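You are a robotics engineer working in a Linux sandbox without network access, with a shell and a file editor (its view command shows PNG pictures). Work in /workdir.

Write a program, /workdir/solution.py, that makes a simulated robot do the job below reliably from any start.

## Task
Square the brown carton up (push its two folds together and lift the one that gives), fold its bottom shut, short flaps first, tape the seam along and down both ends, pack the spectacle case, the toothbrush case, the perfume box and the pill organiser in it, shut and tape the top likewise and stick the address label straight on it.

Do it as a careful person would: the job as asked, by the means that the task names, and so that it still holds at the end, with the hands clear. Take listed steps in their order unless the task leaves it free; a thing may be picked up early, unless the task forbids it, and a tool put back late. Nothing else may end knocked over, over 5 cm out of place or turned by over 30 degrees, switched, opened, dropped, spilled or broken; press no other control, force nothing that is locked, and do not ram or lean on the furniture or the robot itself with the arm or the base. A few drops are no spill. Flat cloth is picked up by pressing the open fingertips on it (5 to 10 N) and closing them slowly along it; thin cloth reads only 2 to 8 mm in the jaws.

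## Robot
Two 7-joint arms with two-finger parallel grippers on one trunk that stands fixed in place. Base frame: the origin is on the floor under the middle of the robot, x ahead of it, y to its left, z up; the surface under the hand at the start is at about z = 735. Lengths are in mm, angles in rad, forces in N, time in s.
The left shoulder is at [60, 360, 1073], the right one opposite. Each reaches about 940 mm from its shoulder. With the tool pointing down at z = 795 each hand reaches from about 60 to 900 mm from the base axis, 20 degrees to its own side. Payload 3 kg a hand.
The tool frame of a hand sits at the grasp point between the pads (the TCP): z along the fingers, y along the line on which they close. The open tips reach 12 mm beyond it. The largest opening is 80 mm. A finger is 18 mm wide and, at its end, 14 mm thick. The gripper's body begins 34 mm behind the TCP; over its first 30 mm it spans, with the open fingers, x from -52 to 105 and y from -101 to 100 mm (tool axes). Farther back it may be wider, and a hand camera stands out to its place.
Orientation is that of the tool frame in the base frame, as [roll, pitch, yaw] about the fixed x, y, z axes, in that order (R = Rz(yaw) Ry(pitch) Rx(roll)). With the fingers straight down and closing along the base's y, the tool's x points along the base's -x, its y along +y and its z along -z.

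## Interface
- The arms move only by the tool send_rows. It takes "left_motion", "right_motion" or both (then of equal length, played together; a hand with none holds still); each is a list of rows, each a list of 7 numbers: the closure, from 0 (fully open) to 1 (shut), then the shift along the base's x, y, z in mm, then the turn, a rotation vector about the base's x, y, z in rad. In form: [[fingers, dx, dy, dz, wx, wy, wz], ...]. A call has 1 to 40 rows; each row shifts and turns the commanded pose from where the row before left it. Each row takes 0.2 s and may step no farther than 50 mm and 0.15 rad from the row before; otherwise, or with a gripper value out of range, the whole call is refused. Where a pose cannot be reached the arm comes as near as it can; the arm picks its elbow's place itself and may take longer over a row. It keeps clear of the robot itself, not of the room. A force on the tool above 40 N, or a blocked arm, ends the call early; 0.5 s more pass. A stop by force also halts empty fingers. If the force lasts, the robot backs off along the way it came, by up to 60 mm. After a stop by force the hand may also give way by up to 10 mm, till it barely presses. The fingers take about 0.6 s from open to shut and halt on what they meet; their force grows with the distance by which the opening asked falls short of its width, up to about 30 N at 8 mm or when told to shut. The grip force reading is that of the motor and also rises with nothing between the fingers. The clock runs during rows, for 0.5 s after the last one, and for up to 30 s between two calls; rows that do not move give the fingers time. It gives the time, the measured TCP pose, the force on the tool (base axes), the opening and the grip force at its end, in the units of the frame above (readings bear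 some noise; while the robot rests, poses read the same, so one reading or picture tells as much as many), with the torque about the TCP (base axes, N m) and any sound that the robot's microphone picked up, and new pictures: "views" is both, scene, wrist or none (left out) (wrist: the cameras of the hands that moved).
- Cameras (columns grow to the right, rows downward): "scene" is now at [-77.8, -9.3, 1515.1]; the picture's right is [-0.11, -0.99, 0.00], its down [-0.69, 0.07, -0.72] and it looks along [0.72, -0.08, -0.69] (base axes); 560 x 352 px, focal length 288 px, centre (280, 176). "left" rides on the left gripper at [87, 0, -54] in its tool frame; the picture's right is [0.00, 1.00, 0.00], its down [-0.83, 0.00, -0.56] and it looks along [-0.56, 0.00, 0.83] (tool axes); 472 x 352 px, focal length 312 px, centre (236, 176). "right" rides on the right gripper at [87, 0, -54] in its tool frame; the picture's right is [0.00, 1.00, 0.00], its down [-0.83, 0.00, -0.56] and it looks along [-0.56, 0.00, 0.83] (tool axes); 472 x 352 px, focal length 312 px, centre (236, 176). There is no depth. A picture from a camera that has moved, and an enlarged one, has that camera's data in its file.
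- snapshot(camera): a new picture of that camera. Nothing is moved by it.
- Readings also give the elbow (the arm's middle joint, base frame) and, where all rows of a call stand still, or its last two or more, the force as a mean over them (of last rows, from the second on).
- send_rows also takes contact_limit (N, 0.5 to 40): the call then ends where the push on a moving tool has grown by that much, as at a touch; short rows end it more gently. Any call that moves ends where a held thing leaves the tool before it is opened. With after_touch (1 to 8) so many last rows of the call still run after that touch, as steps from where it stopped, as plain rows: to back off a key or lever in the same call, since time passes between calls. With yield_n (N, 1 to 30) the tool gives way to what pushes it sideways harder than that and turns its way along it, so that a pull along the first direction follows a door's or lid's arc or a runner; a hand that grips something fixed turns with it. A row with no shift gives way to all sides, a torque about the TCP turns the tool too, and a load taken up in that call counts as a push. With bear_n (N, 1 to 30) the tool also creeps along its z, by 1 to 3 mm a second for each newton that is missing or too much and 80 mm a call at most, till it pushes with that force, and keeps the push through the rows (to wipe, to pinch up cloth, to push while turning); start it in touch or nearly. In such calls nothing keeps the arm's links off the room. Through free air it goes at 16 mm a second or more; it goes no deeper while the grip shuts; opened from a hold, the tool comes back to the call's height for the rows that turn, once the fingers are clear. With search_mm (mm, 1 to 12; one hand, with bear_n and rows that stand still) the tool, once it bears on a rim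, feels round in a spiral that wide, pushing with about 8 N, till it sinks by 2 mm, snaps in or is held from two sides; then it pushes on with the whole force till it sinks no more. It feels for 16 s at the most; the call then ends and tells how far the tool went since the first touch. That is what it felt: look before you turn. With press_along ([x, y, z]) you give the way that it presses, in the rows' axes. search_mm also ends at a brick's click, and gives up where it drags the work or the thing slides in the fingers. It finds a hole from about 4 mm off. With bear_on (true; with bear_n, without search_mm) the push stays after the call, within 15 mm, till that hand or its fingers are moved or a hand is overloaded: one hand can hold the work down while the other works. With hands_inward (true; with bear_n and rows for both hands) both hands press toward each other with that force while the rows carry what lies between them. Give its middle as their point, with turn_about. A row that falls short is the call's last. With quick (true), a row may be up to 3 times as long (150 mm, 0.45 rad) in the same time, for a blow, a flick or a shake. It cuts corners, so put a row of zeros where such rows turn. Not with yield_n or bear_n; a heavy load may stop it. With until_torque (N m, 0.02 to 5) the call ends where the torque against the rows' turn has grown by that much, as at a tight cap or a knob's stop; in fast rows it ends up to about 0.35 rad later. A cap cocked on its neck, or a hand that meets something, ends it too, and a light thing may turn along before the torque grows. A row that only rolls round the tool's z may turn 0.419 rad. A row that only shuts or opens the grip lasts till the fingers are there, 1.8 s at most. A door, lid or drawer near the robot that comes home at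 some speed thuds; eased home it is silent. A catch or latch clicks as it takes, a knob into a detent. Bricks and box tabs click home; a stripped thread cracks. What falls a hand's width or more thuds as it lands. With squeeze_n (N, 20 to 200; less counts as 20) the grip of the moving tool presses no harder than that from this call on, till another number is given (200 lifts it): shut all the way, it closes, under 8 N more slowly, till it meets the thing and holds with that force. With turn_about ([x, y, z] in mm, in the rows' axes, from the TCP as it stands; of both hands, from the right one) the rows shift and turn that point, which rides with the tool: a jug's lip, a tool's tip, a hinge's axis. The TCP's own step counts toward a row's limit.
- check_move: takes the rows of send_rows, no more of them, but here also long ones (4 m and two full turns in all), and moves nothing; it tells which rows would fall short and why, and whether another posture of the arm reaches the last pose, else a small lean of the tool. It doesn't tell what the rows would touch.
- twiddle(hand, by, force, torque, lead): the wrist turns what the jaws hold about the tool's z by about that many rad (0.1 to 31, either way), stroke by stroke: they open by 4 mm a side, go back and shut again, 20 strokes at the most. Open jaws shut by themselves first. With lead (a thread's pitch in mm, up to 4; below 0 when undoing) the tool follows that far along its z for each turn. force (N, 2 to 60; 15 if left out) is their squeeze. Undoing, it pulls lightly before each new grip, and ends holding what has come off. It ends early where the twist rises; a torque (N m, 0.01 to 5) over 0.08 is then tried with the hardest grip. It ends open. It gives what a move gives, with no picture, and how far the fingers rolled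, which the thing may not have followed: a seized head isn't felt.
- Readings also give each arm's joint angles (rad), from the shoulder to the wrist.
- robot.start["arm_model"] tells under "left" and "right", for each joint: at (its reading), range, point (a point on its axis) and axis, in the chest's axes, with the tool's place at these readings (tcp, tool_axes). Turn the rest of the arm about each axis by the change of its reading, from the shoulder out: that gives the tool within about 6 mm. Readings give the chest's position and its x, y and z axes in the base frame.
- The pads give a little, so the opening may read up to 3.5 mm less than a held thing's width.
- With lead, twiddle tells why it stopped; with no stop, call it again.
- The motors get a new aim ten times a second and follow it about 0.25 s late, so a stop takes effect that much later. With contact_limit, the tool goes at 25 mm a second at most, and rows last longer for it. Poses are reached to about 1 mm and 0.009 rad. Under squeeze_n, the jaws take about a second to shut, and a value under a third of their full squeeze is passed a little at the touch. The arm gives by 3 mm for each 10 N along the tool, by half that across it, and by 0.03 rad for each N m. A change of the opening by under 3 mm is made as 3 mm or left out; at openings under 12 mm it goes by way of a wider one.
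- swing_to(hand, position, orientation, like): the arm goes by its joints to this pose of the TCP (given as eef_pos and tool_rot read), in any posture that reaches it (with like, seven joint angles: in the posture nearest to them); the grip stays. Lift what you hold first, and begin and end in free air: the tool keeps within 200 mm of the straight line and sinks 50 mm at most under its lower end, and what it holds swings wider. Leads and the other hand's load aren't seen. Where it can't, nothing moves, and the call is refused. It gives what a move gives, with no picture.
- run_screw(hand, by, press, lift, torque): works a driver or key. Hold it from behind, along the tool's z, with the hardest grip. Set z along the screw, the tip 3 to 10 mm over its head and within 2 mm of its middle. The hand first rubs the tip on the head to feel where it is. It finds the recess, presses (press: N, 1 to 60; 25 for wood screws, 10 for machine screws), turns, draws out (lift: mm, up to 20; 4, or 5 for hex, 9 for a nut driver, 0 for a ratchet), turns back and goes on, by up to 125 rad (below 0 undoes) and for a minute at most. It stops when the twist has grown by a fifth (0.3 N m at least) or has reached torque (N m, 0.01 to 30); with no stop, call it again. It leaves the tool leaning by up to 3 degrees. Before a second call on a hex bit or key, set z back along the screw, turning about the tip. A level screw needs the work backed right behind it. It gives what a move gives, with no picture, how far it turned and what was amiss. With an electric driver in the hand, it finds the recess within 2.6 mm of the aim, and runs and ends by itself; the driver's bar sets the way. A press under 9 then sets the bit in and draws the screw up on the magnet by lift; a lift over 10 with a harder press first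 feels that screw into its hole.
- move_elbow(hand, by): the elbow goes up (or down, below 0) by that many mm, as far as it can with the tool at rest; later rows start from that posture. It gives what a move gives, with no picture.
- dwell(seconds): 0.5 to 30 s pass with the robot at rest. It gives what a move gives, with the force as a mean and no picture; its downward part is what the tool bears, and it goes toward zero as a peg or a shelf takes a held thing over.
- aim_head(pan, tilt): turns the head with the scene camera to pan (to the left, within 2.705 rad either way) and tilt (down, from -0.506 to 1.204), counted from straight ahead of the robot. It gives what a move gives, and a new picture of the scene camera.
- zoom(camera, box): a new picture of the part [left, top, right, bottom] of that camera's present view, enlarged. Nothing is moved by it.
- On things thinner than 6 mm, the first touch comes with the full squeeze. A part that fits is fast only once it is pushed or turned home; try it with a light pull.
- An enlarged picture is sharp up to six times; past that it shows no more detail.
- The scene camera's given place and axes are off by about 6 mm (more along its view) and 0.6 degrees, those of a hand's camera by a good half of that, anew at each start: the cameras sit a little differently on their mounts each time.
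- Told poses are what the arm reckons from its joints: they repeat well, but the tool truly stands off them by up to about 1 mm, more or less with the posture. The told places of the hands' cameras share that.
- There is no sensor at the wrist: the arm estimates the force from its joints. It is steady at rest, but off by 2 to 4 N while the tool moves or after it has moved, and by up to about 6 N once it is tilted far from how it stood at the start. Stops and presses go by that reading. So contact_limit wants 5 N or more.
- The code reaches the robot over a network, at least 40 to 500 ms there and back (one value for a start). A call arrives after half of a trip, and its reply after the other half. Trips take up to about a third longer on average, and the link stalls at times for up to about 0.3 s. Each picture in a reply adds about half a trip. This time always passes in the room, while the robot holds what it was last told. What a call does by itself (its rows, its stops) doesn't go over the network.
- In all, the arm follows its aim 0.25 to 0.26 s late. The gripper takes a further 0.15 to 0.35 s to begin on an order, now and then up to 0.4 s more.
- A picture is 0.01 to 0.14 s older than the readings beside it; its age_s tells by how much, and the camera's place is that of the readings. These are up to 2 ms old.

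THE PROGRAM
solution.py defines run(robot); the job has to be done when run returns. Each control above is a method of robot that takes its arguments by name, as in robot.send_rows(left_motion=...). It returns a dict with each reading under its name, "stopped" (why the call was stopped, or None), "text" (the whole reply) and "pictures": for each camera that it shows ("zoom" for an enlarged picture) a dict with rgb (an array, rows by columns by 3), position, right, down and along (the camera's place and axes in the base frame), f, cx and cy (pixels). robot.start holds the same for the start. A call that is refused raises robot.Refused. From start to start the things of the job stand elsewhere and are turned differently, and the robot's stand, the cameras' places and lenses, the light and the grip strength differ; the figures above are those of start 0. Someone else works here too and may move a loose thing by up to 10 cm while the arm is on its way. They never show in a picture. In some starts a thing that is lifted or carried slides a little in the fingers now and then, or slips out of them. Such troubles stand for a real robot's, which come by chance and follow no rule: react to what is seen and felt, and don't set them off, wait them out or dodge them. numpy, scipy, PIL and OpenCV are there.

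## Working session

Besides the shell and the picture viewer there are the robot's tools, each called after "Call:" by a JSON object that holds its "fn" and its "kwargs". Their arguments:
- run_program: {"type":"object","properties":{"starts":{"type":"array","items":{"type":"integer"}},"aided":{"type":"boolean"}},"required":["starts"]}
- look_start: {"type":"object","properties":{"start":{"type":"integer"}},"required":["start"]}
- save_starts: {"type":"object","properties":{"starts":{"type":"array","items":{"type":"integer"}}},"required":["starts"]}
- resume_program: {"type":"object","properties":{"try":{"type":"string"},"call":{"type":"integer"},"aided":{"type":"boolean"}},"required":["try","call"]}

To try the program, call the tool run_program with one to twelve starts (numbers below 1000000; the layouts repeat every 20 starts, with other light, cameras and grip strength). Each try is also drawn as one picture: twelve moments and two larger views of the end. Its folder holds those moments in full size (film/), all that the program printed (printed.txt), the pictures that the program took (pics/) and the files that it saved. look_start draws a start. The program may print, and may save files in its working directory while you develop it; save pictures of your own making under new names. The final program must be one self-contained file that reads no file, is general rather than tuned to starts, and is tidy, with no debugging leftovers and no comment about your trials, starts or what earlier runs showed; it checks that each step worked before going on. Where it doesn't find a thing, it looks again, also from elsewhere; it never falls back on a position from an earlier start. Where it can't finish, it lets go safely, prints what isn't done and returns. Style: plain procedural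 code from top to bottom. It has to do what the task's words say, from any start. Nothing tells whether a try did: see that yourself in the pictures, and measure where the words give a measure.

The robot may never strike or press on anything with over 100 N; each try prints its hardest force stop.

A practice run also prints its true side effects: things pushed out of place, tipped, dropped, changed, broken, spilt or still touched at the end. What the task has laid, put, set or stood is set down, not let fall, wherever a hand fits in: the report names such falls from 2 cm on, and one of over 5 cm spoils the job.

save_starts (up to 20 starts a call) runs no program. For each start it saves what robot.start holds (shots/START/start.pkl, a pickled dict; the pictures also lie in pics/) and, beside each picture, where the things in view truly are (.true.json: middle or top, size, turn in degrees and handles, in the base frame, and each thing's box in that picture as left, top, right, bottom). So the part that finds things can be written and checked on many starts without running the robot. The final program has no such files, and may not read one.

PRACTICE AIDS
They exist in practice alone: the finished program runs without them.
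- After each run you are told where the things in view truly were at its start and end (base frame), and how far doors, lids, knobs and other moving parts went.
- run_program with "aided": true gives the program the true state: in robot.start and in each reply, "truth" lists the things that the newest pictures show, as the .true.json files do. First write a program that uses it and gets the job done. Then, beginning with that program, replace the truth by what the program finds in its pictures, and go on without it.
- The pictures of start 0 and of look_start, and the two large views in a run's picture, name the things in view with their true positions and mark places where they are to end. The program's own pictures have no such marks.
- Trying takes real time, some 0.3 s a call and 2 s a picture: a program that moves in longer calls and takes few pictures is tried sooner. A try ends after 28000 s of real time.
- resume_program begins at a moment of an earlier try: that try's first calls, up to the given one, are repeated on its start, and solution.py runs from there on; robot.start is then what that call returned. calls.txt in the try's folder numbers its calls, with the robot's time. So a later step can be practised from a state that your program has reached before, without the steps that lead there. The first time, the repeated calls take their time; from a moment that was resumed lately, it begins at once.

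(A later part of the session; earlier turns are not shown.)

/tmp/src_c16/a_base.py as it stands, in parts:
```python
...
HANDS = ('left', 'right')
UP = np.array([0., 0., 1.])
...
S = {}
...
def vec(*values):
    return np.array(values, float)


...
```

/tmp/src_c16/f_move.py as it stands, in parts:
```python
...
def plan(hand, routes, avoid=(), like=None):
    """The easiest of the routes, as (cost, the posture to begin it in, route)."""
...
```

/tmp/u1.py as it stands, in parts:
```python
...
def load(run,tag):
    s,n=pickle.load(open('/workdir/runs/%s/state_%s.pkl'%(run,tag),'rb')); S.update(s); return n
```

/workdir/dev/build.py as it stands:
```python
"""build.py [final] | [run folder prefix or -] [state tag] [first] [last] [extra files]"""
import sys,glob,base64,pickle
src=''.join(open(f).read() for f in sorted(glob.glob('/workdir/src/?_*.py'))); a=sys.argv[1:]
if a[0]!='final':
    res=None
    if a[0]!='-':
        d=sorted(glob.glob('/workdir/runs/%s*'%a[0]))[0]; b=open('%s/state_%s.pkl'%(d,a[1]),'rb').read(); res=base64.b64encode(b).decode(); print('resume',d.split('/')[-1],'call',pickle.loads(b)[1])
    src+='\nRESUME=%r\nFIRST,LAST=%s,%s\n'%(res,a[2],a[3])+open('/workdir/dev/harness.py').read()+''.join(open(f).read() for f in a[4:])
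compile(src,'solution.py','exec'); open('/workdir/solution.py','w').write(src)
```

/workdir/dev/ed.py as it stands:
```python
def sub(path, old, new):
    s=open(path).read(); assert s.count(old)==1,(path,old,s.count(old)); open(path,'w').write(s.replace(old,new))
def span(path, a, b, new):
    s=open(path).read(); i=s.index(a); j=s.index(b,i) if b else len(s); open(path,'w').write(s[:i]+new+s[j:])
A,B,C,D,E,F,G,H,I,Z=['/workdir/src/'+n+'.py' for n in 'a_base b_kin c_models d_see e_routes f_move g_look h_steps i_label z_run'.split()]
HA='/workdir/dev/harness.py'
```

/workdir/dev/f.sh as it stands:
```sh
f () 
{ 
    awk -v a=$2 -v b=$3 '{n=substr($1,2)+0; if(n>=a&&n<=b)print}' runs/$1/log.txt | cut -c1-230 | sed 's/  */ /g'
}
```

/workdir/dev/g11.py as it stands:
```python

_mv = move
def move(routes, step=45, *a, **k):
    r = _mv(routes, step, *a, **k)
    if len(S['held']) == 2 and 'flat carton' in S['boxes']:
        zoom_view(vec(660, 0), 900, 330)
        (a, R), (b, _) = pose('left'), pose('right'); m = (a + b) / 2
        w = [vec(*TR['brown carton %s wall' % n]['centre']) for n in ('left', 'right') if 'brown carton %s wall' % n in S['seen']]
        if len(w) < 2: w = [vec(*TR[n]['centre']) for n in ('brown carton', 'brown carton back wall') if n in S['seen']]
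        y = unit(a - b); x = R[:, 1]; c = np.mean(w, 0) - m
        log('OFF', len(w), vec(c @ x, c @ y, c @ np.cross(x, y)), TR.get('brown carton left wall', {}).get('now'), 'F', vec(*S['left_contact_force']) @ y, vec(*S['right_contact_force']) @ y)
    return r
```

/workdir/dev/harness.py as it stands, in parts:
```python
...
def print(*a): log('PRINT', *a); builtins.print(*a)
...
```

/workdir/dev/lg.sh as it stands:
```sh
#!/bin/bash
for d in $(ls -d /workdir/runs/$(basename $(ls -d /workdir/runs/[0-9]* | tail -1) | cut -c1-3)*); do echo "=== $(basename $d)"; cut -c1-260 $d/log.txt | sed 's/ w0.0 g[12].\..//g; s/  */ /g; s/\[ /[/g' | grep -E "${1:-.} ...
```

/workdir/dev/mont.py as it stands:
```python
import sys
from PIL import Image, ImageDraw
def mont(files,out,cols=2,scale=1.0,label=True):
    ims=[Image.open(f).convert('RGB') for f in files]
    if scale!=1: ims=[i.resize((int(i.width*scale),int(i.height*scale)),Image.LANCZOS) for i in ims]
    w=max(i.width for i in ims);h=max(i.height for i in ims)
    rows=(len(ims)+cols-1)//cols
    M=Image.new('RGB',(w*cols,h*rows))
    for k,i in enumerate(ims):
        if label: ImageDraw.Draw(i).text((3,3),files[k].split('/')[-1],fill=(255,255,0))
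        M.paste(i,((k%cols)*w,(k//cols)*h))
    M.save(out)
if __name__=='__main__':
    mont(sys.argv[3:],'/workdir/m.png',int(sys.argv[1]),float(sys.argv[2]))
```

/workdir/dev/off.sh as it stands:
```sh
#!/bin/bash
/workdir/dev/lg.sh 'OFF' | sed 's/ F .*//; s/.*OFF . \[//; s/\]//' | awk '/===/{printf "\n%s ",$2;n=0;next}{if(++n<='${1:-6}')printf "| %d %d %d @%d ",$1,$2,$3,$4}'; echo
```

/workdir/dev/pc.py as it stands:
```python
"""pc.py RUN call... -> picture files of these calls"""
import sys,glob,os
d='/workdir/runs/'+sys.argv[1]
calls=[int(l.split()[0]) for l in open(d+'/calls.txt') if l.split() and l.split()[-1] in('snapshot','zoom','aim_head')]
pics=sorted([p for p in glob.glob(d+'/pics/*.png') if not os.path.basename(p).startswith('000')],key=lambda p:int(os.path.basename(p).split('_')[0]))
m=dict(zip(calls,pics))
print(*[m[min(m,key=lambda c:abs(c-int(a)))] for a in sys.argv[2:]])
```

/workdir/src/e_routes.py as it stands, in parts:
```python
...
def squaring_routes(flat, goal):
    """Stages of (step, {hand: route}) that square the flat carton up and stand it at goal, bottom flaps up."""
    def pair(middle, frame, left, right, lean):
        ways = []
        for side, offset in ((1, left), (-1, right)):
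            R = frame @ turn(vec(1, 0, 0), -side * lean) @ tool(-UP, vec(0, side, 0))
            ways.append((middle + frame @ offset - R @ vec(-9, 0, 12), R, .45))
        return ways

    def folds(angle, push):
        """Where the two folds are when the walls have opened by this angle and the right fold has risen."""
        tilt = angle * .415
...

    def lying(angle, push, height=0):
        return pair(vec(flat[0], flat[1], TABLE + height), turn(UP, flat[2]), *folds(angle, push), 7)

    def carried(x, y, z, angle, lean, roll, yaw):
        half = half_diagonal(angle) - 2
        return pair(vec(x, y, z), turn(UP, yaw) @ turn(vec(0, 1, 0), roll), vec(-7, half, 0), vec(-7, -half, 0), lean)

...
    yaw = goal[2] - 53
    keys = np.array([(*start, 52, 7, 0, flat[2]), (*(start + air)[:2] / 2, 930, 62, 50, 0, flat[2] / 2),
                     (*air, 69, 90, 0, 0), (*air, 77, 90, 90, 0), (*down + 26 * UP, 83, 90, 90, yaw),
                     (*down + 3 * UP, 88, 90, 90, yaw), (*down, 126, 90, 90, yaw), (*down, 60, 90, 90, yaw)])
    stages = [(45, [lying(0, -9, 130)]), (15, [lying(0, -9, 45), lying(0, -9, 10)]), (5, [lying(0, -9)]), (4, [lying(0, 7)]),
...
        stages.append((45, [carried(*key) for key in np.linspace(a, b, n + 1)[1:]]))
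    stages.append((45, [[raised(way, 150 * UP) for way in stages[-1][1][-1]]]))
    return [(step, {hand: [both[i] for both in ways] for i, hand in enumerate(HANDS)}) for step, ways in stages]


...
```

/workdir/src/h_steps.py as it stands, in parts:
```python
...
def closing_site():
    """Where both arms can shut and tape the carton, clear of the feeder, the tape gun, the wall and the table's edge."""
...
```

View /workdir/m.png

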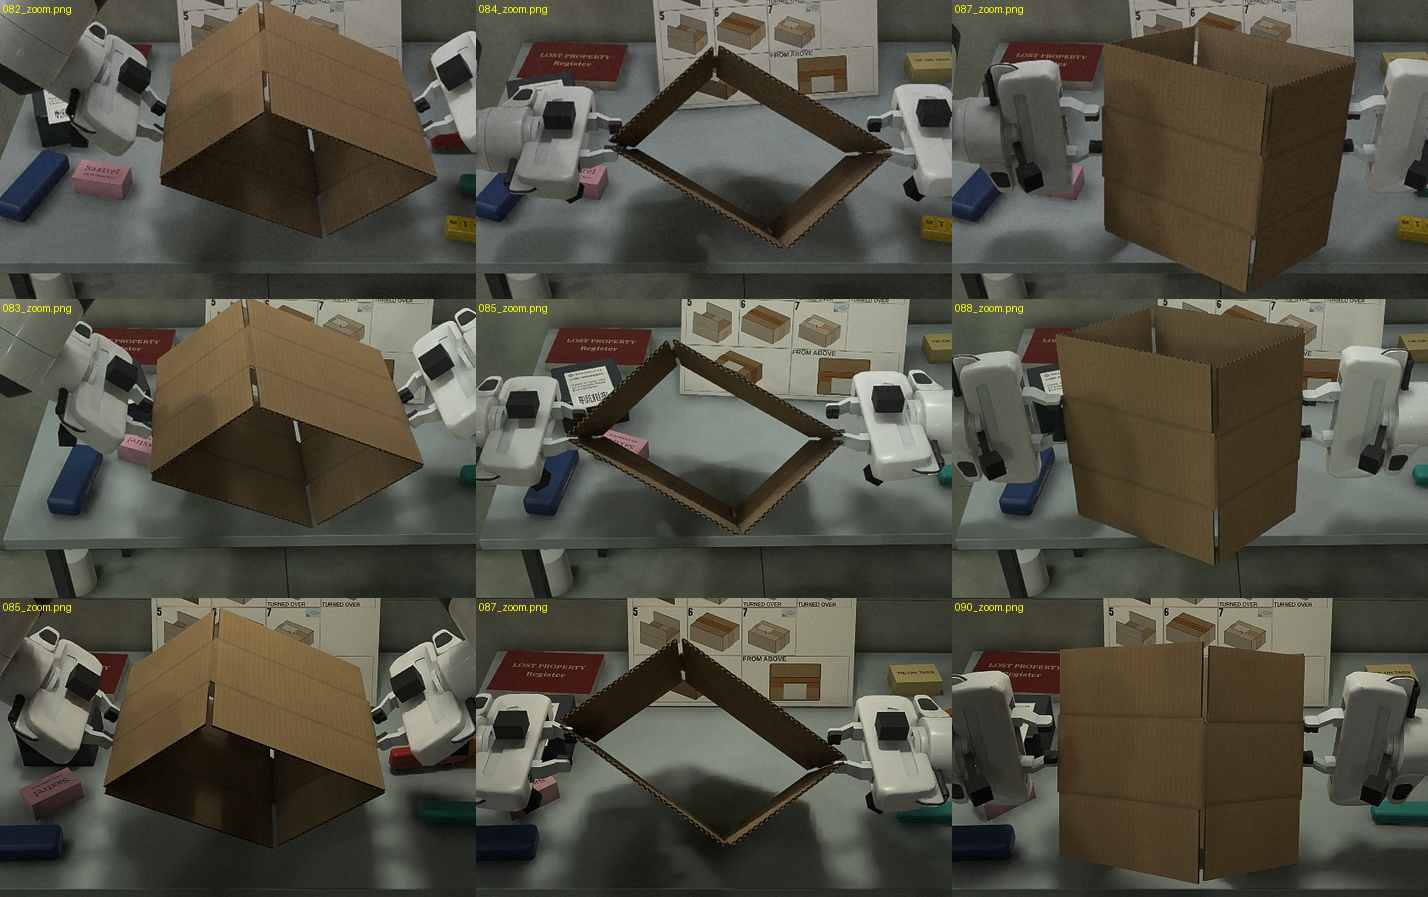

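```bash
cd /workdir && python3 - <<'E'
exec(open('/workdir/dev/ed.py').read())
sub(E,"""    keys = np.array([(*start, 52, 7, 0, flat[2]), (*(start + air)[:2] / 2, 930, 62, 50, 0, flat[2] / 2),
                     (*air, 69, 90, 0, 0), (*air, 77, 90, 90, 0), (*down + 26 * UP, 83, 90, 90, yaw),
                     (*down + 3 * UP, 88, 90, 90, yaw), (*down, 126, 90, 90, yaw), (*down, 60, 90, 90, yaw)])""",
"""    keys = np.array([(*start, 52, 0, flat[2], 7, 7), (*(start + air)[:2] / 2, 930, 62, 0, flat[2] / 2, 45, 45),
                     (*air, 69, 0, 0, 68, 68), (*air, 77, 90, 0, 70, 70)]
                    + [(*down + height * UP, angle, 90, goal[2] - 53, 68, 88) for height, angle in ((26, 83), (3, 88), (0, 126), (0, 60))])""")
sub(E,"    yaw = goal[2] - 53\n","")
sub(E,"def pair(middle, frame, left, right, lean):","def pair(middle, frame, offsets, leans):")
sub(E,"for side, offset in ((1, left), (-1, right)):","for side, offset, lean in zip((1, -1), offsets, leans):")
sub(E,"*folds(angle, push), 7)","folds(angle, push), (7, 7))")
sub(E,"def carried(x, y, z, angle, lean, roll, yaw):","def carried(x, y, z, angle, roll, yaw, *leans):")
sub(E,"vec(-7, half, 0), vec(-7, -half, 0), lean)","(vec(-7, half, 0), vec(-7, -half, 0)), leans)")
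E
cat /tmp/u1.py; python3 dev/build.py - - 0 2 dev/g11.py; cat > /tmp/t1.py <<'E'
exec(open('/tmp/u1.py').read())
import glob
for d in sorted(glob.glob('/workdir/runs/136*')+glob.glob('/workdir/runs/129_start8*')):
    load(d.split('/')[-1],'1')
    site=vec(*closing_site()[:2],64); st=squaring_routes(S['place']['flat carton'],site)
    print(d[-2:],site[:2].round(),*['%.1f'%plan(h,[[w for _,r in st for w in r[h]]])[0] for h in HANDS],end=' | ')
E
python3 /tmp/t1.py
```

```text
import glob,pickle,numpy as np
exec(''.join(open(f).read() for f in sorted(glob.glob('/workdir/src/?_*.py'))))
np.set_printoptions(precision=1,suppress=True,linewidth=200)
def load(run,tag):
    s,n=pickle.load(open('/workdir/runs/%s/state_%s.pkl'%(run,tag),'rb')); S.update(s); return n
80 [685. -95.] 0.6 0.6 | 81 [685. -20.] 0.5 0.7 | 82 [710. -72.] 0.5 0.7 | 83 [685. -20.] 0.5 0.7 | 84 [685. -27.] 0.5 0.6 | 85 [685. -26.] 0.5 0.6 | 86 [710. -72.] 0.5 0.7 | 87 [685. -95.] 0.6 0.6 | 88 [707. -79.] 0.6 0.7 | 89 [685. -20.] 0.5 0.7 | 90 [707. -79.] 0.5 0.7 | 91 [685. -20.] 0.5 0.7 | 92 [685. -34.] 0.6 0.6 | 93 [685. -95.] 0.6 0.6 | 94 [685. -95.] 0.5 0.6 | 95 [734. -25.] 0.6 0.8 | 96 [685. -20.] 0.5 0.7 | 97 [685. -31.] 0.5 0.7 | 98 [685. -31.] 0.5 0.7 | 99 [685. -95.] 0.6 0.6 | 
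```

Call:
{"fn": "run_program", "kwargs": {"starts": [88,92,95,96,98,69], "aided": true}}

```text
start 88: the program ran to its end; ended at 463 s after 351 calls; force stops 1, the hardest at 40 N; side effects: none; picture: runs/137_start88/film.png
truly, at the start (base frame, mm): brown carton middle [750.0, -22.0, 737.0], turned -89.0 degrees; spectacle case middle [754.0, 335.0, 752.0], turned -20.0 degrees; brown carton inside top [706.0, -23.0, 823.0], turned -89.0 degrees; toothbrush case middle [756.0, -414.0, 748.0], turned -89.0 degrees; perfume box middle [745.0, 177.0, 753.0], turned -102.0 degrees; pill organiser middle [652.0, -378.0, 746.0], turned -102.0 degrees; address label middle [908.0, 299.0, 810.0], turned -73.0 degrees; brown carton back bottom flap middle [660.0, -194.0, 747.0], turned to 0.0 degrees (shut 90.0, open 0.0); brown carton left bottom flap middle [659.0, 11.0, 744.0], turned to 0.0 degrees (shut 90.0, open 0.0); brown carton front bottom flap middle [656.0, -24.0, 737.0], turned to 0.0 degrees (shut 90.0, open 0.0); brown carton left wall middle [749.0, 13.0, 744.0], turned to 2.0 degrees (shut 90.0, open 0.0); brown carton back wall middle [754.0, -191.0, 747.0], turned to 178.0 degrees (shut 90.0, open 0.0); brown carton left top flap middle [839.0, 16.0, 744.0], turned to 0.0 degrees (shut 90.0, open 0.0); brown carton back top flap middle [848.0, -189.0, 747.0], turned to 0.0 degrees (shut 90.0, open 0.0); label feeder middle [933.0, 307.0, 772.0], turned -73.0 degrees; brown carton front top flap middle [844.0, -19.0, 737.0], turned to 0.0 degrees (shut 90.0, open 0.0)
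truly, at the end (base frame, mm): brown carton middle [746.0, 27.0, 737.0], turned -82.0 degrees; spectacle case middle [754.0, 335.0, 752.0], turned -20.0 degrees; brown carton inside top [702.0, 22.0, 823.0], turned -82.0 degrees; toothbrush case middle [759.0, -455.0, 748.0], turned -89.0 degrees; perfume box middle [659.0, 267.0, 753.0], turned -103.0 degrees; pill organiser middle [652.0, -378.0, 746.0], turned -102.0 degrees; address label middle [908.0, 299.0, 810.0], turned -73.0 degrees
truly, parts that move: brown carton back bottom flap turns from 90 (shut) to 0 (open) degrees: 0 at the start, 0 to 0 on the way, 0 at the end; brown carton left bottom flap turns from 90 (shut) to 0 (open) degrees: 0 at the start, 0 to 1.2 on the way, 0.5 at the end; brown carton front bottom flap turns from 90 (shut) to 0 (open) degrees: 0 at the start, 0 to 1.2 on the way, 0.4 at the end; brown carton left wall turns from 90 (shut) to 0 (open) degrees: 2 at the start, 2 to 84.2 on the way, 22.7 at the end; brown carton back wall turns from 90 (shut) to 0 (open) degrees: 178 at the start, 95.8 to 178 on the way, 157.3 at the end; brown carton left top flap turns from 90 (shut) to 0 (open) degrees: 0 at the start, 0 to 0.2 on the way, 0.2 at the end; brown carton back top flap turns from 90 (shut) to 0 (open) degrees: 0 at the start, 0 to 0 on the way, 0 at the end; brown carton front top flap turns from 90 (shut) to 0 (open) degrees: 0 at the start, 0 to 0.8 on the way, 0.8 at the end
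Trying again, because a move was stopped: stopped in row 2 (left hand): the force on the tool passed its limit at 40 N (the readings are from after the stop); the commanded pose is now the measured one
Trying again, because the flat carton does not keep still

start 92: the program ran to its end; ended at 278 s after 209 calls; force stops 1, the hardest at 48 N; side effects: none; picture: runs/137_start92/film.png
truly, at the start (base frame, mm): brown carton middle [739.0, 56.0, 737.0], turned -95.0 degrees; spectacle case middle [617.0, 334.0, 752.0], turned 74.0 degrees; brown carton inside top [695.0, 61.0, 823.0], turned -95.0 degrees; toothbrush case middle [646.0, -363.0, 748.0], turned -89.0 degrees; perfume box middle [715.0, 367.0, 753.0], turned 70.0 degrees; pill organiser middle [583.0, -393.0, 746.0], turned -78.0 degrees; address label middle [808.0, 271.0, 810.0], turned -99.0 degrees; brown carton right bottom flap middle [630.0, -139.0, 740.0], turned to -0.0 degrees (shut 90.0, open 0.0); brown carton back bottom flap middle [629.0, -104.0, 747.0], turned to 0.0 degrees (shut 90.0, open 0.0); brown carton left bottom flap middle [653.0, 100.0, 744.0], turned to 0.0 degrees (shut 90.0, open 0.0); brown carton back wall middle [723.0, -113.0, 747.0], turned to 178.0 degrees (shut 90.0, open 0.0); brown carton front bottom flap middle [646.0, 65.0, 737.0], turned to 0.0 degrees (shut 90.0, open 0.0); label feeder middle [834.0, 267.0, 772.0], turned -99.0 degrees; brown carton left wall middle [742.0, 91.0, 744.0], turned to 2.0 degrees (shut 90.0, open 0.0); brown carton back top flap middle [816.0, -122.0, 747.0], turned to 0.0 degrees (shut 90.0, open 0.0)
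truly, at the end (base frame, mm): brown carton middle [724.0, 50.0, 737.0], turned -83.0 degrees; spectacle case middle [617.0, 334.0, 752.0], turned 74.0 degrees; brown carton inside top [679.0, 44.0, 823.0], turned -83.0 degrees; toothbrush case middle [656.0, -394.0, 748.0], turned -89.0 degrees; perfume box middle [715.0, 367.0, 753.0], turned 70.0 degrees; pill organiser middle [583.0, -393.0, 746.0], turned -78.0 degrees; address label middle [808.0, 271.0, 810.0], turned -99.0 degrees
truly, parts that move: brown carton right bottom flap turns from 90 (shut) to 0 (open) degrees: -0 at the start, -0.9 to 0.1 on the way, 0.1 at the end; brown carton back bottom flap turns from 90 (shut) to 0 (open) degrees: 0 at the start, 0 to 0.7 on the way, 0.7 at the end; brown carton left bottom flap turns from 90 (shut) to 0 (open) degrees: 0 at the start, -0.1 to 0.6 on the way, 0.6 at the end; brown carton back wall turns from 90 (shut) to 0 (open) degrees: 178 at the start, 97.3 to 178 on the way, 157.4 at the end; brown carton front bottom flap turns from 90 (shut) to 0 (open) degrees: 0 at the start, 0 to 0.4 on the way, 0.4 at the end; brown carton left wall turns from 90 (shut) to 0 (open) degrees: 2 at the start, 2 to 82.7 on the way, 22.6 at the end; brown carton back top flap turns from 90 (shut) to 0 (open) degrees: 0 at the start, 0 to 0 on the way, 0 at the end; brown carton left top flap turns from 90 (shut) to 0 (open) degrees: 0 at the start, 0 to 0.3 on the way, 0.3 at the end
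Trying again, because a move was stopped: stopped in row 4 (left hand): the force on the tool passed its limit at 48 N (the readings are from after the stop); the commanded pose is now the measured one
Trying again, because the flat carton does not keep still

start 95: the program ran to its end; ended at 135 s after 86 calls; force stops 0; side effects: none; picture: runs/137_start95/film.png
truly, at the start (base frame, mm): brown carton middle [744.0, -39.0, 737.0], turned -85.0 degrees; spectacle case middle [770.0, 271.0, 752.0], turned 172.0 degrees; brown carton inside top [699.0, -43.0, 823.0], turned -85.0 degrees; toothbrush case middle [809.0, -458.0, 748.0], turned -89.0 degrees; perfume box middle [840.0, 164.0, 753.0], turned 66.0 degrees; pill organiser middle [714.0, -547.0, 746.0], turned -65.0 degrees; address label middle [947.0, 223.0, 810.0], turned -72.0 degrees; brown carton back bottom flap middle [665.0, -216.0, 747.0], turned to 0.0 degrees (shut 90.0, open 0.0); brown carton back wall middle [759.0, -208.0, 747.0], turned to 178.0 degrees (shut 90.0, open 0.0); brown carton left bottom flap middle [651.0, -12.0, 744.0], turned to 0.0 degrees (shut 90.0, open 0.0); brown carton front bottom flap middle [650.0, -47.0, 737.0], turned to 0.0 degrees (shut 90.0, open 0.0); brown carton left wall middle [741.0, -4.0, 744.0], turned to 2.0 degrees (shut 90.0, open 0.0); brown carton back top flap middle [852.0, -200.0, 747.0], turned to 0.0 degrees (shut 90.0, open 0.0); brown carton left top flap middle [830.0, 4.0, 744.0], turned to 0.0 degrees (shut 90.0, open 0.0); brown carton front top flap middle [837.0, -31.0, 737.0], turned to 0.0 degrees (shut 90.0, open 0.0)
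truly, at the end (base frame, mm): brown carton middle [649.0, 12.0, 871.0], turned -114.0 degrees; spectacle case middle [770.0, 271.0, 752.0], turned 172.0 degrees; brown carton inside top [728.0, -23.0, 916.0], turned -114.0 degrees; toothbrush case middle [770.0, -459.0, 748.0], turned -90.0 degrees; perfume box middle [840.0, 164.0, 753.0], turned 66.0 degrees; pill organiser middle [714.0, -547.0, 746.0], turned -65.0 degrees; address label middle [947.0, 223.0, 810.0], turned -72.0 degrees
truly, parts that move: brown carton back bottom flap turns from 90 (shut) to 0 (open) degrees: 0 at the start, 0 to 0 on the way, 0 at the end; brown carton back wall turns from 90 (shut) to 0 (open) degrees: 178 at the start, 47.4 to 178 on the way, 93.9 at the end; brown carton left bottom flap turns from 90 (shut) to 0 (open) degrees: 0 at the start, 0 to 0 on the way, 0 at the end; brown carton front bottom flap turns from 90 (shut) to 0 (open) degrees: 0 at the start, 0 to 0 on the way, 0 at the end; brown carton left wall turns from 90 (shut) to 0 (open) degrees: 2 at the start, 2 to 132.6 on the way, 86.1 at the end; brown carton back top flap turns from 90 (shut) to 0 (open) degrees: 0 at the start, -0.4 to 0 on the way, -0.4 at the end; brown carton left top flap turns from 90 (shut) to 0 (open) degrees: 0 at the start, 0 to 0 on the way, 0 at the end; brown carton front top flap turns from 90 (shut) to 0 (open) degrees: 0 at the start, 0 to 0 on the way, -0 at the end

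start 96: the program ran to its end; ended at 123 s after 68 calls; force stops 0; side effects: none; picture: runs/137_start96/film.png
truly, at the start (base frame, mm): brown carton middle [737.0, 53.0, 737.0], turned -90.0 degrees; spectacle case middle [622.0, 313.0, 752.0], turned -88.0 degrees; brown carton inside top [692.0, 53.0, 823.0], turned -90.0 degrees; toothbrush case middle [692.0, -372.0, 748.0], turned -92.0 degrees; perfume box middle [729.0, 304.0, 753.0], turned 129.0 degrees; pill organiser middle [603.0, -428.0, 746.0], turned 126.0 degrees; address label middle [837.0, 313.0, 810.0], turned -90.0 degrees; brown carton back bottom flap middle [643.0, -117.0, 747.0], turned to 0.0 degrees (shut 90.0, open 0.0); brown carton right bottom flap middle [647.0, -152.0, 740.0], turned to -0.0 degrees (shut 90.0, open 0.0); label feeder middle [863.0, 313.0, 772.0], turned -90.0 degrees; brown carton back wall middle [737.0, -117.0, 747.0], turned to 178.0 degrees (shut 90.0, open 0.0); brown carton left bottom flap middle [647.0, 88.0, 744.0], turned to 0.0 degrees (shut 90.0, open 0.0); brown carton left wall middle [737.0, 88.0, 744.0], turned to 2.0 degrees (shut 90.0, open 0.0); brown carton front bottom flap middle [643.0, 53.0, 737.0], turned to 0.0 degrees (shut 90.0, open 0.0)
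truly, at the end (base frame, mm): brown carton middle [646.0, 54.0, 871.0], turned -61.0 degrees; spectacle case middle [622.0, 313.0, 752.0], turned -88.0 degrees; toothbrush case middle [692.0, -372.0, 748.0], turned -92.0 degrees; perfume box middle [729.0, 304.0, 753.0], turned 129.0 degrees; pill organiser middle [603.0, -428.0, 746.0], turned 126.0 degrees; address label middle [837.0, 313.0, 810.0], turned -90.0 degrees
truly, parts that move: brown carton back bottom flap turns from 90 (shut) to 0 (open) degrees: 0 at the start, 0 to 0.3 on the way, 0.3 at the end; brown carton right bottom flap turns from 90 (shut) to 0 (open) degrees: -0 at the start, -0 to 0.3 on the way, 0.3 at the end; brown carton back wall turns from 90 (shut) to 0 (open) degrees: 178 at the start, 99.9 to 178 on the way, 133.1 at the end; brown carton left bottom flap turns from 90 (shut) to 0 (open) degrees: 0 at the start, 0 to 0 on the way, 0 at the end; brown carton left wall turns from 90 (shut) to 0 (open) degrees: 2 at the start, 2 to 80.1 on the way, 46.9 at the end; brown carton front bottom flap turns from 90 (shut) to 0 (open) degrees: 0 at the start, 0 to 1.3 on the way, 1.2 at the end; brown carton left top flap turns from 90 (shut) to 0 (open) degrees: 0 at the start, 0 to 2.3 on the way, 1.3 at the end; brown carton front top flap turns from 90 (shut) to 0 (open) degrees: 0 at the start, 0 to 0.1 on the way, 0.1 at the end

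start 98: the program ran to its end; ended at 137 s after 85 calls; force stops 0; side effects: none; picture: runs/137_start98/film.png
truly, at the start (base frame, mm): brown carton middle [684.0, 21.0, 737.0], turned -76.0 degrees; spectacle case middle [659.0, 221.0, 752.0], turned -175.0 degrees; brown carton inside top [640.0, 10.0, 823.0], turned -76.0 degrees; toothbrush case middle [705.0, -421.0, 748.0], turned 69.0 degrees; perfume box middle [638.0, 381.0, 753.0], turned 96.0 degrees; pill organiser middle [597.0, -389.0, 746.0], turned -77.0 degrees; address label middle [840.0, 323.0, 810.0], turned -104.0 degrees; brown carton back bottom flap middle [635.0, -167.0, 747.0], turned to 0.0 degrees (shut 90.0, open 0.0); brown carton back wall middle [726.0, -143.0, 747.0], turned to 178.0 degrees (shut 90.0, open 0.0); brown carton front bottom flap middle [593.0, -2.0, 737.0], turned to 0.0 degrees (shut 90.0, open 0.0); brown carton left bottom flap middle [588.0, 33.0, 744.0], turned to 0.0 degrees (shut 90.0, open 0.0); brown carton left wall middle [675.0, 55.0, 744.0], turned to 2.0 degrees (shut 90.0, open 0.0); brown carton back top flap middle [817.0, -120.0, 747.0], turned to 0.0 degrees (shut 90.0, open 0.0); label feeder middle [865.0, 317.0, 772.0], turned -104.0 degrees; brown carton left top flap middle [762.0, 77.0, 744.0], turned to 0.0 degrees (shut 90.0, open 0.0); brown carton front top flap middle [775.0, 44.0, 737.0], turned to 0.0 degrees (shut 90.0, open 0.0)
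truly, at the end (base frame, mm): brown carton middle [603.0, -4.0, 871.0], turned -115.0 degrees; spectacle case middle [670.0, 293.0, 752.0], turned -176.0 degrees; brown carton inside top [682.0, -40.0, 916.0], turned -115.0 degrees; toothbrush case middle [705.0, -421.0, 748.0], turned 69.0 degrees; perfume box middle [638.0, 381.0, 753.0], turned 96.0 degrees; pill organiser middle [597.0, -389.0, 746.0], turned -77.0 degrees; address label middle [840.0, 323.0, 810.0], turned -104.0 degrees
truly, parts that move: brown carton back bottom flap turns from 90 (shut) to 0 (open) degrees: 0 at the start, 0 to 0 on the way, 0 at the end; brown carton back wall turns from 90 (shut) to 0 (open) degrees: 178 at the start, 50.7 to 178 on the way, 90.8 at the end; brown carton front bottom flap turns from 90 (shut) to 0 (open) degrees: 0 at the start, 0 to 0 on the way, 0 at the end; brown carton left bottom flap turns from 90 (shut) to 0 (open) degrees: 0 at the start, 0 to 0 on the way, 0 at the end; brown carton left wall turns from 90 (shut) to 0 (open) degrees: 2 at the start, 2 to 129.3 on the way, 89.2 at the end; brown carton back top flap turns from 90 (shut) to 0 (open) degrees: 0 at the start, 0 to 0 on the way, 0 at the end; brown carton left top flap turns from 90 (shut) to 0 (open) degrees: 0 at the start, 0 to 0 on the way, 0 at the end; brown carton front top flap turns from 90 (shut) to 0 (open) degrees: 0 at the start, 0 to 0 on the way, -0 at the end

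start 69: the program ran to its end; ended at 124 s after 68 calls; force stops 0; side effects: none; picture: runs/137_start69/film.png
truly, at the start (base frame, mm): spectacle case middle [595.0, 297.0, 752.0], turned -89.0 degrees; brown carton inside top [692.0, 53.0, 823.0], turned -90.0 degrees; toothbrush case middle [692.0, -372.0, 748.0], turned -92.0 degrees; perfume box middle [735.0, 301.0, 753.0], turned 102.0 degrees; pill organiser middle [617.0, -357.0, 746.0], turned -93.0 degrees; address label middle [837.0, 313.0, 810.0], turned -90.0 degrees; brown carton back bottom flap middle [643.0, -117.0, 747.0], turned to 0.0 degrees (shut 90.0, open 0.0); brown carton back wall middle [737.0, -117.0, 747.0], turned to 178.0 degrees (shut 90.0, open 0.0); brown carton back top flap middle [831.0, -117.0, 747.0], turned to 0.0 degrees (shut 90.0, open 0.0); brown carton front bottom flap middle [643.0, 53.0, 737.0], turned to 0.0 degrees (shut 90.0, open 0.0); brown carton left bottom flap middle [647.0, 88.0, 744.0], turned to 0.0 degrees (shut 90.0, open 0.0); brown carton left wall middle [737.0, 88.0, 744.0], turned to 2.0 degrees (shut 90.0, open 0.0); red tape gun middle [846.0, -396.0, 764.0], turned -80.0 degrees; brown carton front top flap middle [831.0, 53.0, 737.0], turned to 0.0 degrees (shut 90.0, open 0.0)
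truly, at the end (base frame, mm): brown carton middle [652.0, 56.0, 871.0], turned -64.0 degrees; spectacle case middle [595.0, 297.0, 752.0], turned -89.0 degrees; brown carton inside top [574.0, 17.0, 827.0], turned -64.0 degrees; toothbrush case middle [692.0, -372.0, 748.0], turned -92.0 degrees; perfume box middle [735.0, 301.0, 753.0], turned 102.0 degrees; pill organiser middle [617.0, -357.0, 746.0], turned -93.0 degrees; address label middle [837.0, 313.0, 810.0], turned -90.0 degrees
truly, parts that move: brown carton back bottom flap turns from 90 (shut) to 0 (open) degrees: 0 at the start, 0 to 0.1 on the way, 0.1 at the end; brown carton back wall turns from 90 (shut) to 0 (open) degrees: 178 at the start, 105.1 to 178 on the way, 135.4 at the end; brown carton back top flap turns from 90 (shut) to 0 (open) degrees: 0 at the start, 0 to 0 on the way, -0 at the end; brown carton front bottom flap turns from 90 (shut) to 0 (open) degrees: 0 at the start, 0 to 0.7 on the way, 0.5 at the end; brown carton left bottom flap turns from 90 (shut) to 0 (open) degrees: 0 at the start, 0 to 0 on the way, 0 at the end; brown carton left wall turns from 90 (shut) to 0 (open) degrees: 2 at the start, 2 to 74.9 on the way, 44.6 at the end; brown carton front top flap turns from 90 (shut) to 0 (open) degrees: 0 at the start, 0 to 0.2 on the way, 0.2 at the end; brown carton left top flap turns from 90 (shut) to 0 (open) degrees: 0 at the start, 0 to 0 on the way, 0 at the end
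```

```bash
cd /workdir && dev/off.sh 7
```

```text
137_start69 | 7 0 -2 @63 | -40 0 2 @70 | 53 5 -12 @74 | 32 46 -40 @48 | 9 46 -42 @46 | 6 3 -54 @44 | 6 4 -54 @44 
137_start88 | 7 0 -2 @63 | -5 0 2 @71 | 49 0 49 @79 | 34 0 54 @84 | 31 1 53 @75 | 32 2 53 @70 
137_start92 | 6 0 -1 @62 | -4 0 2 @70 | 49 0 50 @77 | 34 0 55 @82 | 31 0 54 @74 | 32 0 55 @69 
137_start95 | 6 0 -2 @63 | -3 0 2 @70 | -17 0 4 @78 | -17 0 5 @85 | -6 0 4 @93 | -7 0 -1 @132 | 6 -3 -2 @86 
137_start96 | 6 0 -2 @63 | -4 0 2 @71 | 35 -8 -22 @80 | 10 -20 -36 @71 | 9 -31 -66 @45 | 5 1 -60 @46 | 5 2 -60 @46 
137_start98 | 6 0 -2 @63 | -1 0 2 @71 | -47 0 1 @78 | -48 0 4 @85 | -48 0 3 @90 | -46 2 3 @129 | 6 -10 1 @89 
```

```bash
cd /workdir && . dev/f.sh; f 136_start94 395 446 | grep -vE "press|carton \[" | cut -c1-150; ls runs/136_start94/f4[4-6]*_0.png runs/136_start94/f5[5-9]*_0.png; cd runs/136_start94; python3 ../../dev/mont.py 3 0.8 f450_0.png f458_1.png $(python3 ../../dev/pc.py 136_start94 462) f561_0.png f573_1.png f596_0.png
```

```text
[405] hub 57576 0.034 true tcp [54.7 0.3 4. ] dir [93.6 17.5 0.1] grip 32.8 F [1.5, 0.3, -3.4]
[411] send_rows heard: thud | stopped in row 1 (right hand): the held thing left the tool; the commanded pose is now the measured one
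[411] PRINT Trying again, because a move was stopped: stopped in row 1 (right hand): the held thing left the tool; the commanded pose is now the measu
[417] tape gun [ 718. -437.7 -93.8] err [-0. 0.3 1.2] [0.69, 0.66, 0.51] overturned [] 0.0 176
[421] tape gun ('right',) [ 725.5 -435.3 -95.4] err [ 0.5 1.7 -0.4] [0.76, 0.75, 0.74] overturned [ 1.2 -2.4 1.3] -3.0 176
[425] tape gun ('right',) [ 727.7 -437.1 -96. ] err [-1.3 -0.1 0. ] [0.79, 0.73, 0.44] overturned [ 1.7 -0.8 0.4] 0.2 175
[428] tape gun ('right',) [ 732.9 -434.5 -96.2] err [ 0.9 1.5 -0.2] [0.77, 0.76, 0.36] overturned [5.1 3.2 1.1] -2.8 175
[432] tape gun ('right',) [ 737.1 -433.8 -96.5] err [1.1 2.2 0.5] [0.76, 0.41, 0.38] overturned [ 7. -1.5 2.5] -3.0 175
[436] tape gun ('right',) [ 740. -437.4 -97. ] err [ 1. -2.4 -0. ] [0.77, 0.75, 0.43] overturned [ 6.4 -0.4 2.9] -2.3 176
[440] hub 14435 0.932 true tcp [-22.4 -0.8 -10.2] dir [ 79.5 -14.6 49.1] grip 17.7 F [2.4, -1.0, -0.4]
[446] swing_to heard: thud | stopped (right hand): the held thing left the tool; the commanded pose is now the measured one
[446] PRINT Trying again, because a swing was stopped: stopped (right hand): the held thing left the tool; the commanded pose is now the measured one
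runs/136_start94/f449_0.png
runs/136_start94/f450_0.png
runs/136_start94/f454_0.png
runs/136_start94/f458_0.png
runs/136_start94/f558_0.png
runs/136_start94/f559_0.png
runs/136_start94/f560_0.png
runs/136_start94/f561_0.png
runs/136_start94/f565_0.png
runs/136_start94/f569_0.png
runs/136_start94/f573_0.png
runs/136_start94/f594_0.png
runs/136_start94/f595_0.png
runs/136_start94/f596_0.png
```

View /workdir/m.png

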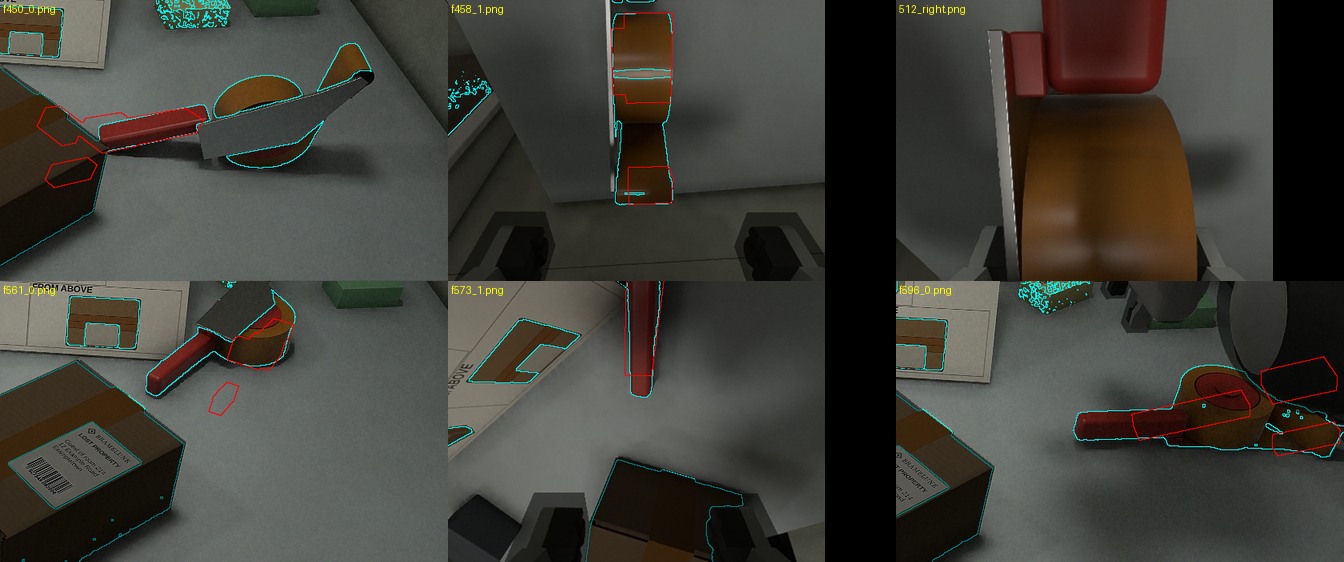

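```bash
cd /workdir && diff /tmp/src_c16/e_routes.py src/e_routes.py; cp /tmp/src_c16/e_routes.py src/e_routes.py; for f in src/*.py; do diff -q $f /tmp/src_c16/$(basename $f); done; wc src/*.py
```

```text
26c26
<     def pair(middle, frame, left, right, lean):
---
>     def pair(middle, frame, offsets, leans):
28c28
<         for side, offset in ((1, left), (-1, right)):
---
>         for side, offset, lean in zip((1, -1), offsets, leans):
36,37c36,37
<         return (vec(-12, 205 - 240 * (1 - cos(tilt)) - push, 3.5 + 240 * sin(tilt) + min(angle, 1)),
<                 vec(-12, -205 + 170 * (1 - cos(angle - tilt)) + push, 9 + 170 * sin(angle - tilt) - min(angle, 3)))
---
>         return (vec(-7, 205 - 240 * (1 - cos(tilt)) - push, 3.5 + 240 * sin(tilt) + min(angle, 1)),
>                 vec(-7, -205 + 170 * (1 - cos(angle - tilt)) + push, 9 + 170 * sin(angle - tilt) - min(angle, 3)))
40c40
<         return pair(vec(flat[0], flat[1], TABLE + height), turn(UP, flat[2]), *folds(angle, push), 7)
---
>         return pair(vec(flat[0], flat[1], TABLE + height), turn(UP, flat[2]), folds(angle, push), (7, 7))
42c42
<     def carried(x, y, z, angle, lean, roll, yaw):
---
>     def carried(x, y, z, angle, roll, yaw, *leans):
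44c44
<         return pair(vec(x, y, z), turn(UP, yaw) @ turn(vec(0, 1, 0), roll), vec(-12, half, 0), vec(-12, -half, 0), lean)
---
>         return pair(vec(x, y, z), turn(UP, yaw) @ turn(vec(0, 1, 0), roll), (vec(-7, half, 0), vec(-7, -half, 0)), leans)
46,51c46,50
<     start = vec(flat[0], flat[1], TABLE) + turn(UP, flat[2]) @ (sum(folds(60, 3)) / 2 * vec(0, 1, 1))
<     air, down = vec(goal[0] - 50, goal[1] + 40, 950), vec(goal[0], goal[1], TABLE + HALF_HIGH + FLAP + .5)
<     yaw = goal[2] - 53
<     keys = np.array([(*start, 60, 7, 0, flat[2]), (*(start + air)[:2] / 2, 940, 75, 50, 0, flat[2] / 2),
<                      (*air, 85, 90, 0, 0), (*air, 95, 90, 90, 0), (*down + 26 * UP, 126, 90, 90, yaw),
<                      (*down, 126, 90, 90, yaw), (*down, 60, 90, 90, yaw)])
---
>     start = vec(flat[0], flat[1], TABLE) + turn(UP, flat[2]) @ (sum(folds(52, 3)) / 2 * vec(0, 1, 1))
>     air, down = vec(goal[0] - 50, goal[1] + 40, 940), vec(goal[0], goal[1], TABLE + HALF_HIGH + FLAP + .5)
>     keys = np.array([(*start, 52, 0, flat[2], 7, 7), (*(start + air)[:2] / 2, 930, 62, 0, flat[2] / 2, 45, 45),
>                      (*air, 69, 0, 0, 68, 68), (*air, 77, 90, 0, 70, 70)]
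>                     + [(*down + height * UP, angle, 90, goal[2] - 53, 68, 88) for height, angle in ((26, 83), (3, 88), (0, 126), (0, 60))])
53,54c52,53
<               (5, [lying(6, 7), lying(12, 7), lying(20, 6), lying(28, 5)]), (10, [lying(45, 4), lying(60, 3)])]
<     for a, b, n in zip(keys, keys[1:], (16, 12, 20, 14, 5, 20)):
---
>               (5, [lying(6, 7), lying(12, 7), lying(20, 6), lying(28, 5)]), (10, [lying(40, 4), lying(52, 3)])]
>     for a, b, n in zip(keys, keys[1:], (16, 12, 20, 10, 5, 16, 20)):
Files src/h_steps.py and /tmp/src_c16/h_steps.py differ
  100   466  3193 src/a_base.py
  119   918  5813 src/b_kin.py
   77   754  4622 src/c_models.py
  198  1335 10272 src/d_see.py
  235  2118 13281 src/e_routes.py
  235  1175  9515 src/f_move.py
  151   965  7445 src/g_look.py
  605  3397 27186 src/h_steps.py
   93   523  3911 src/i_label.py
   28   187  1514 src/z_run.py
 1841 11838 86752 total
```

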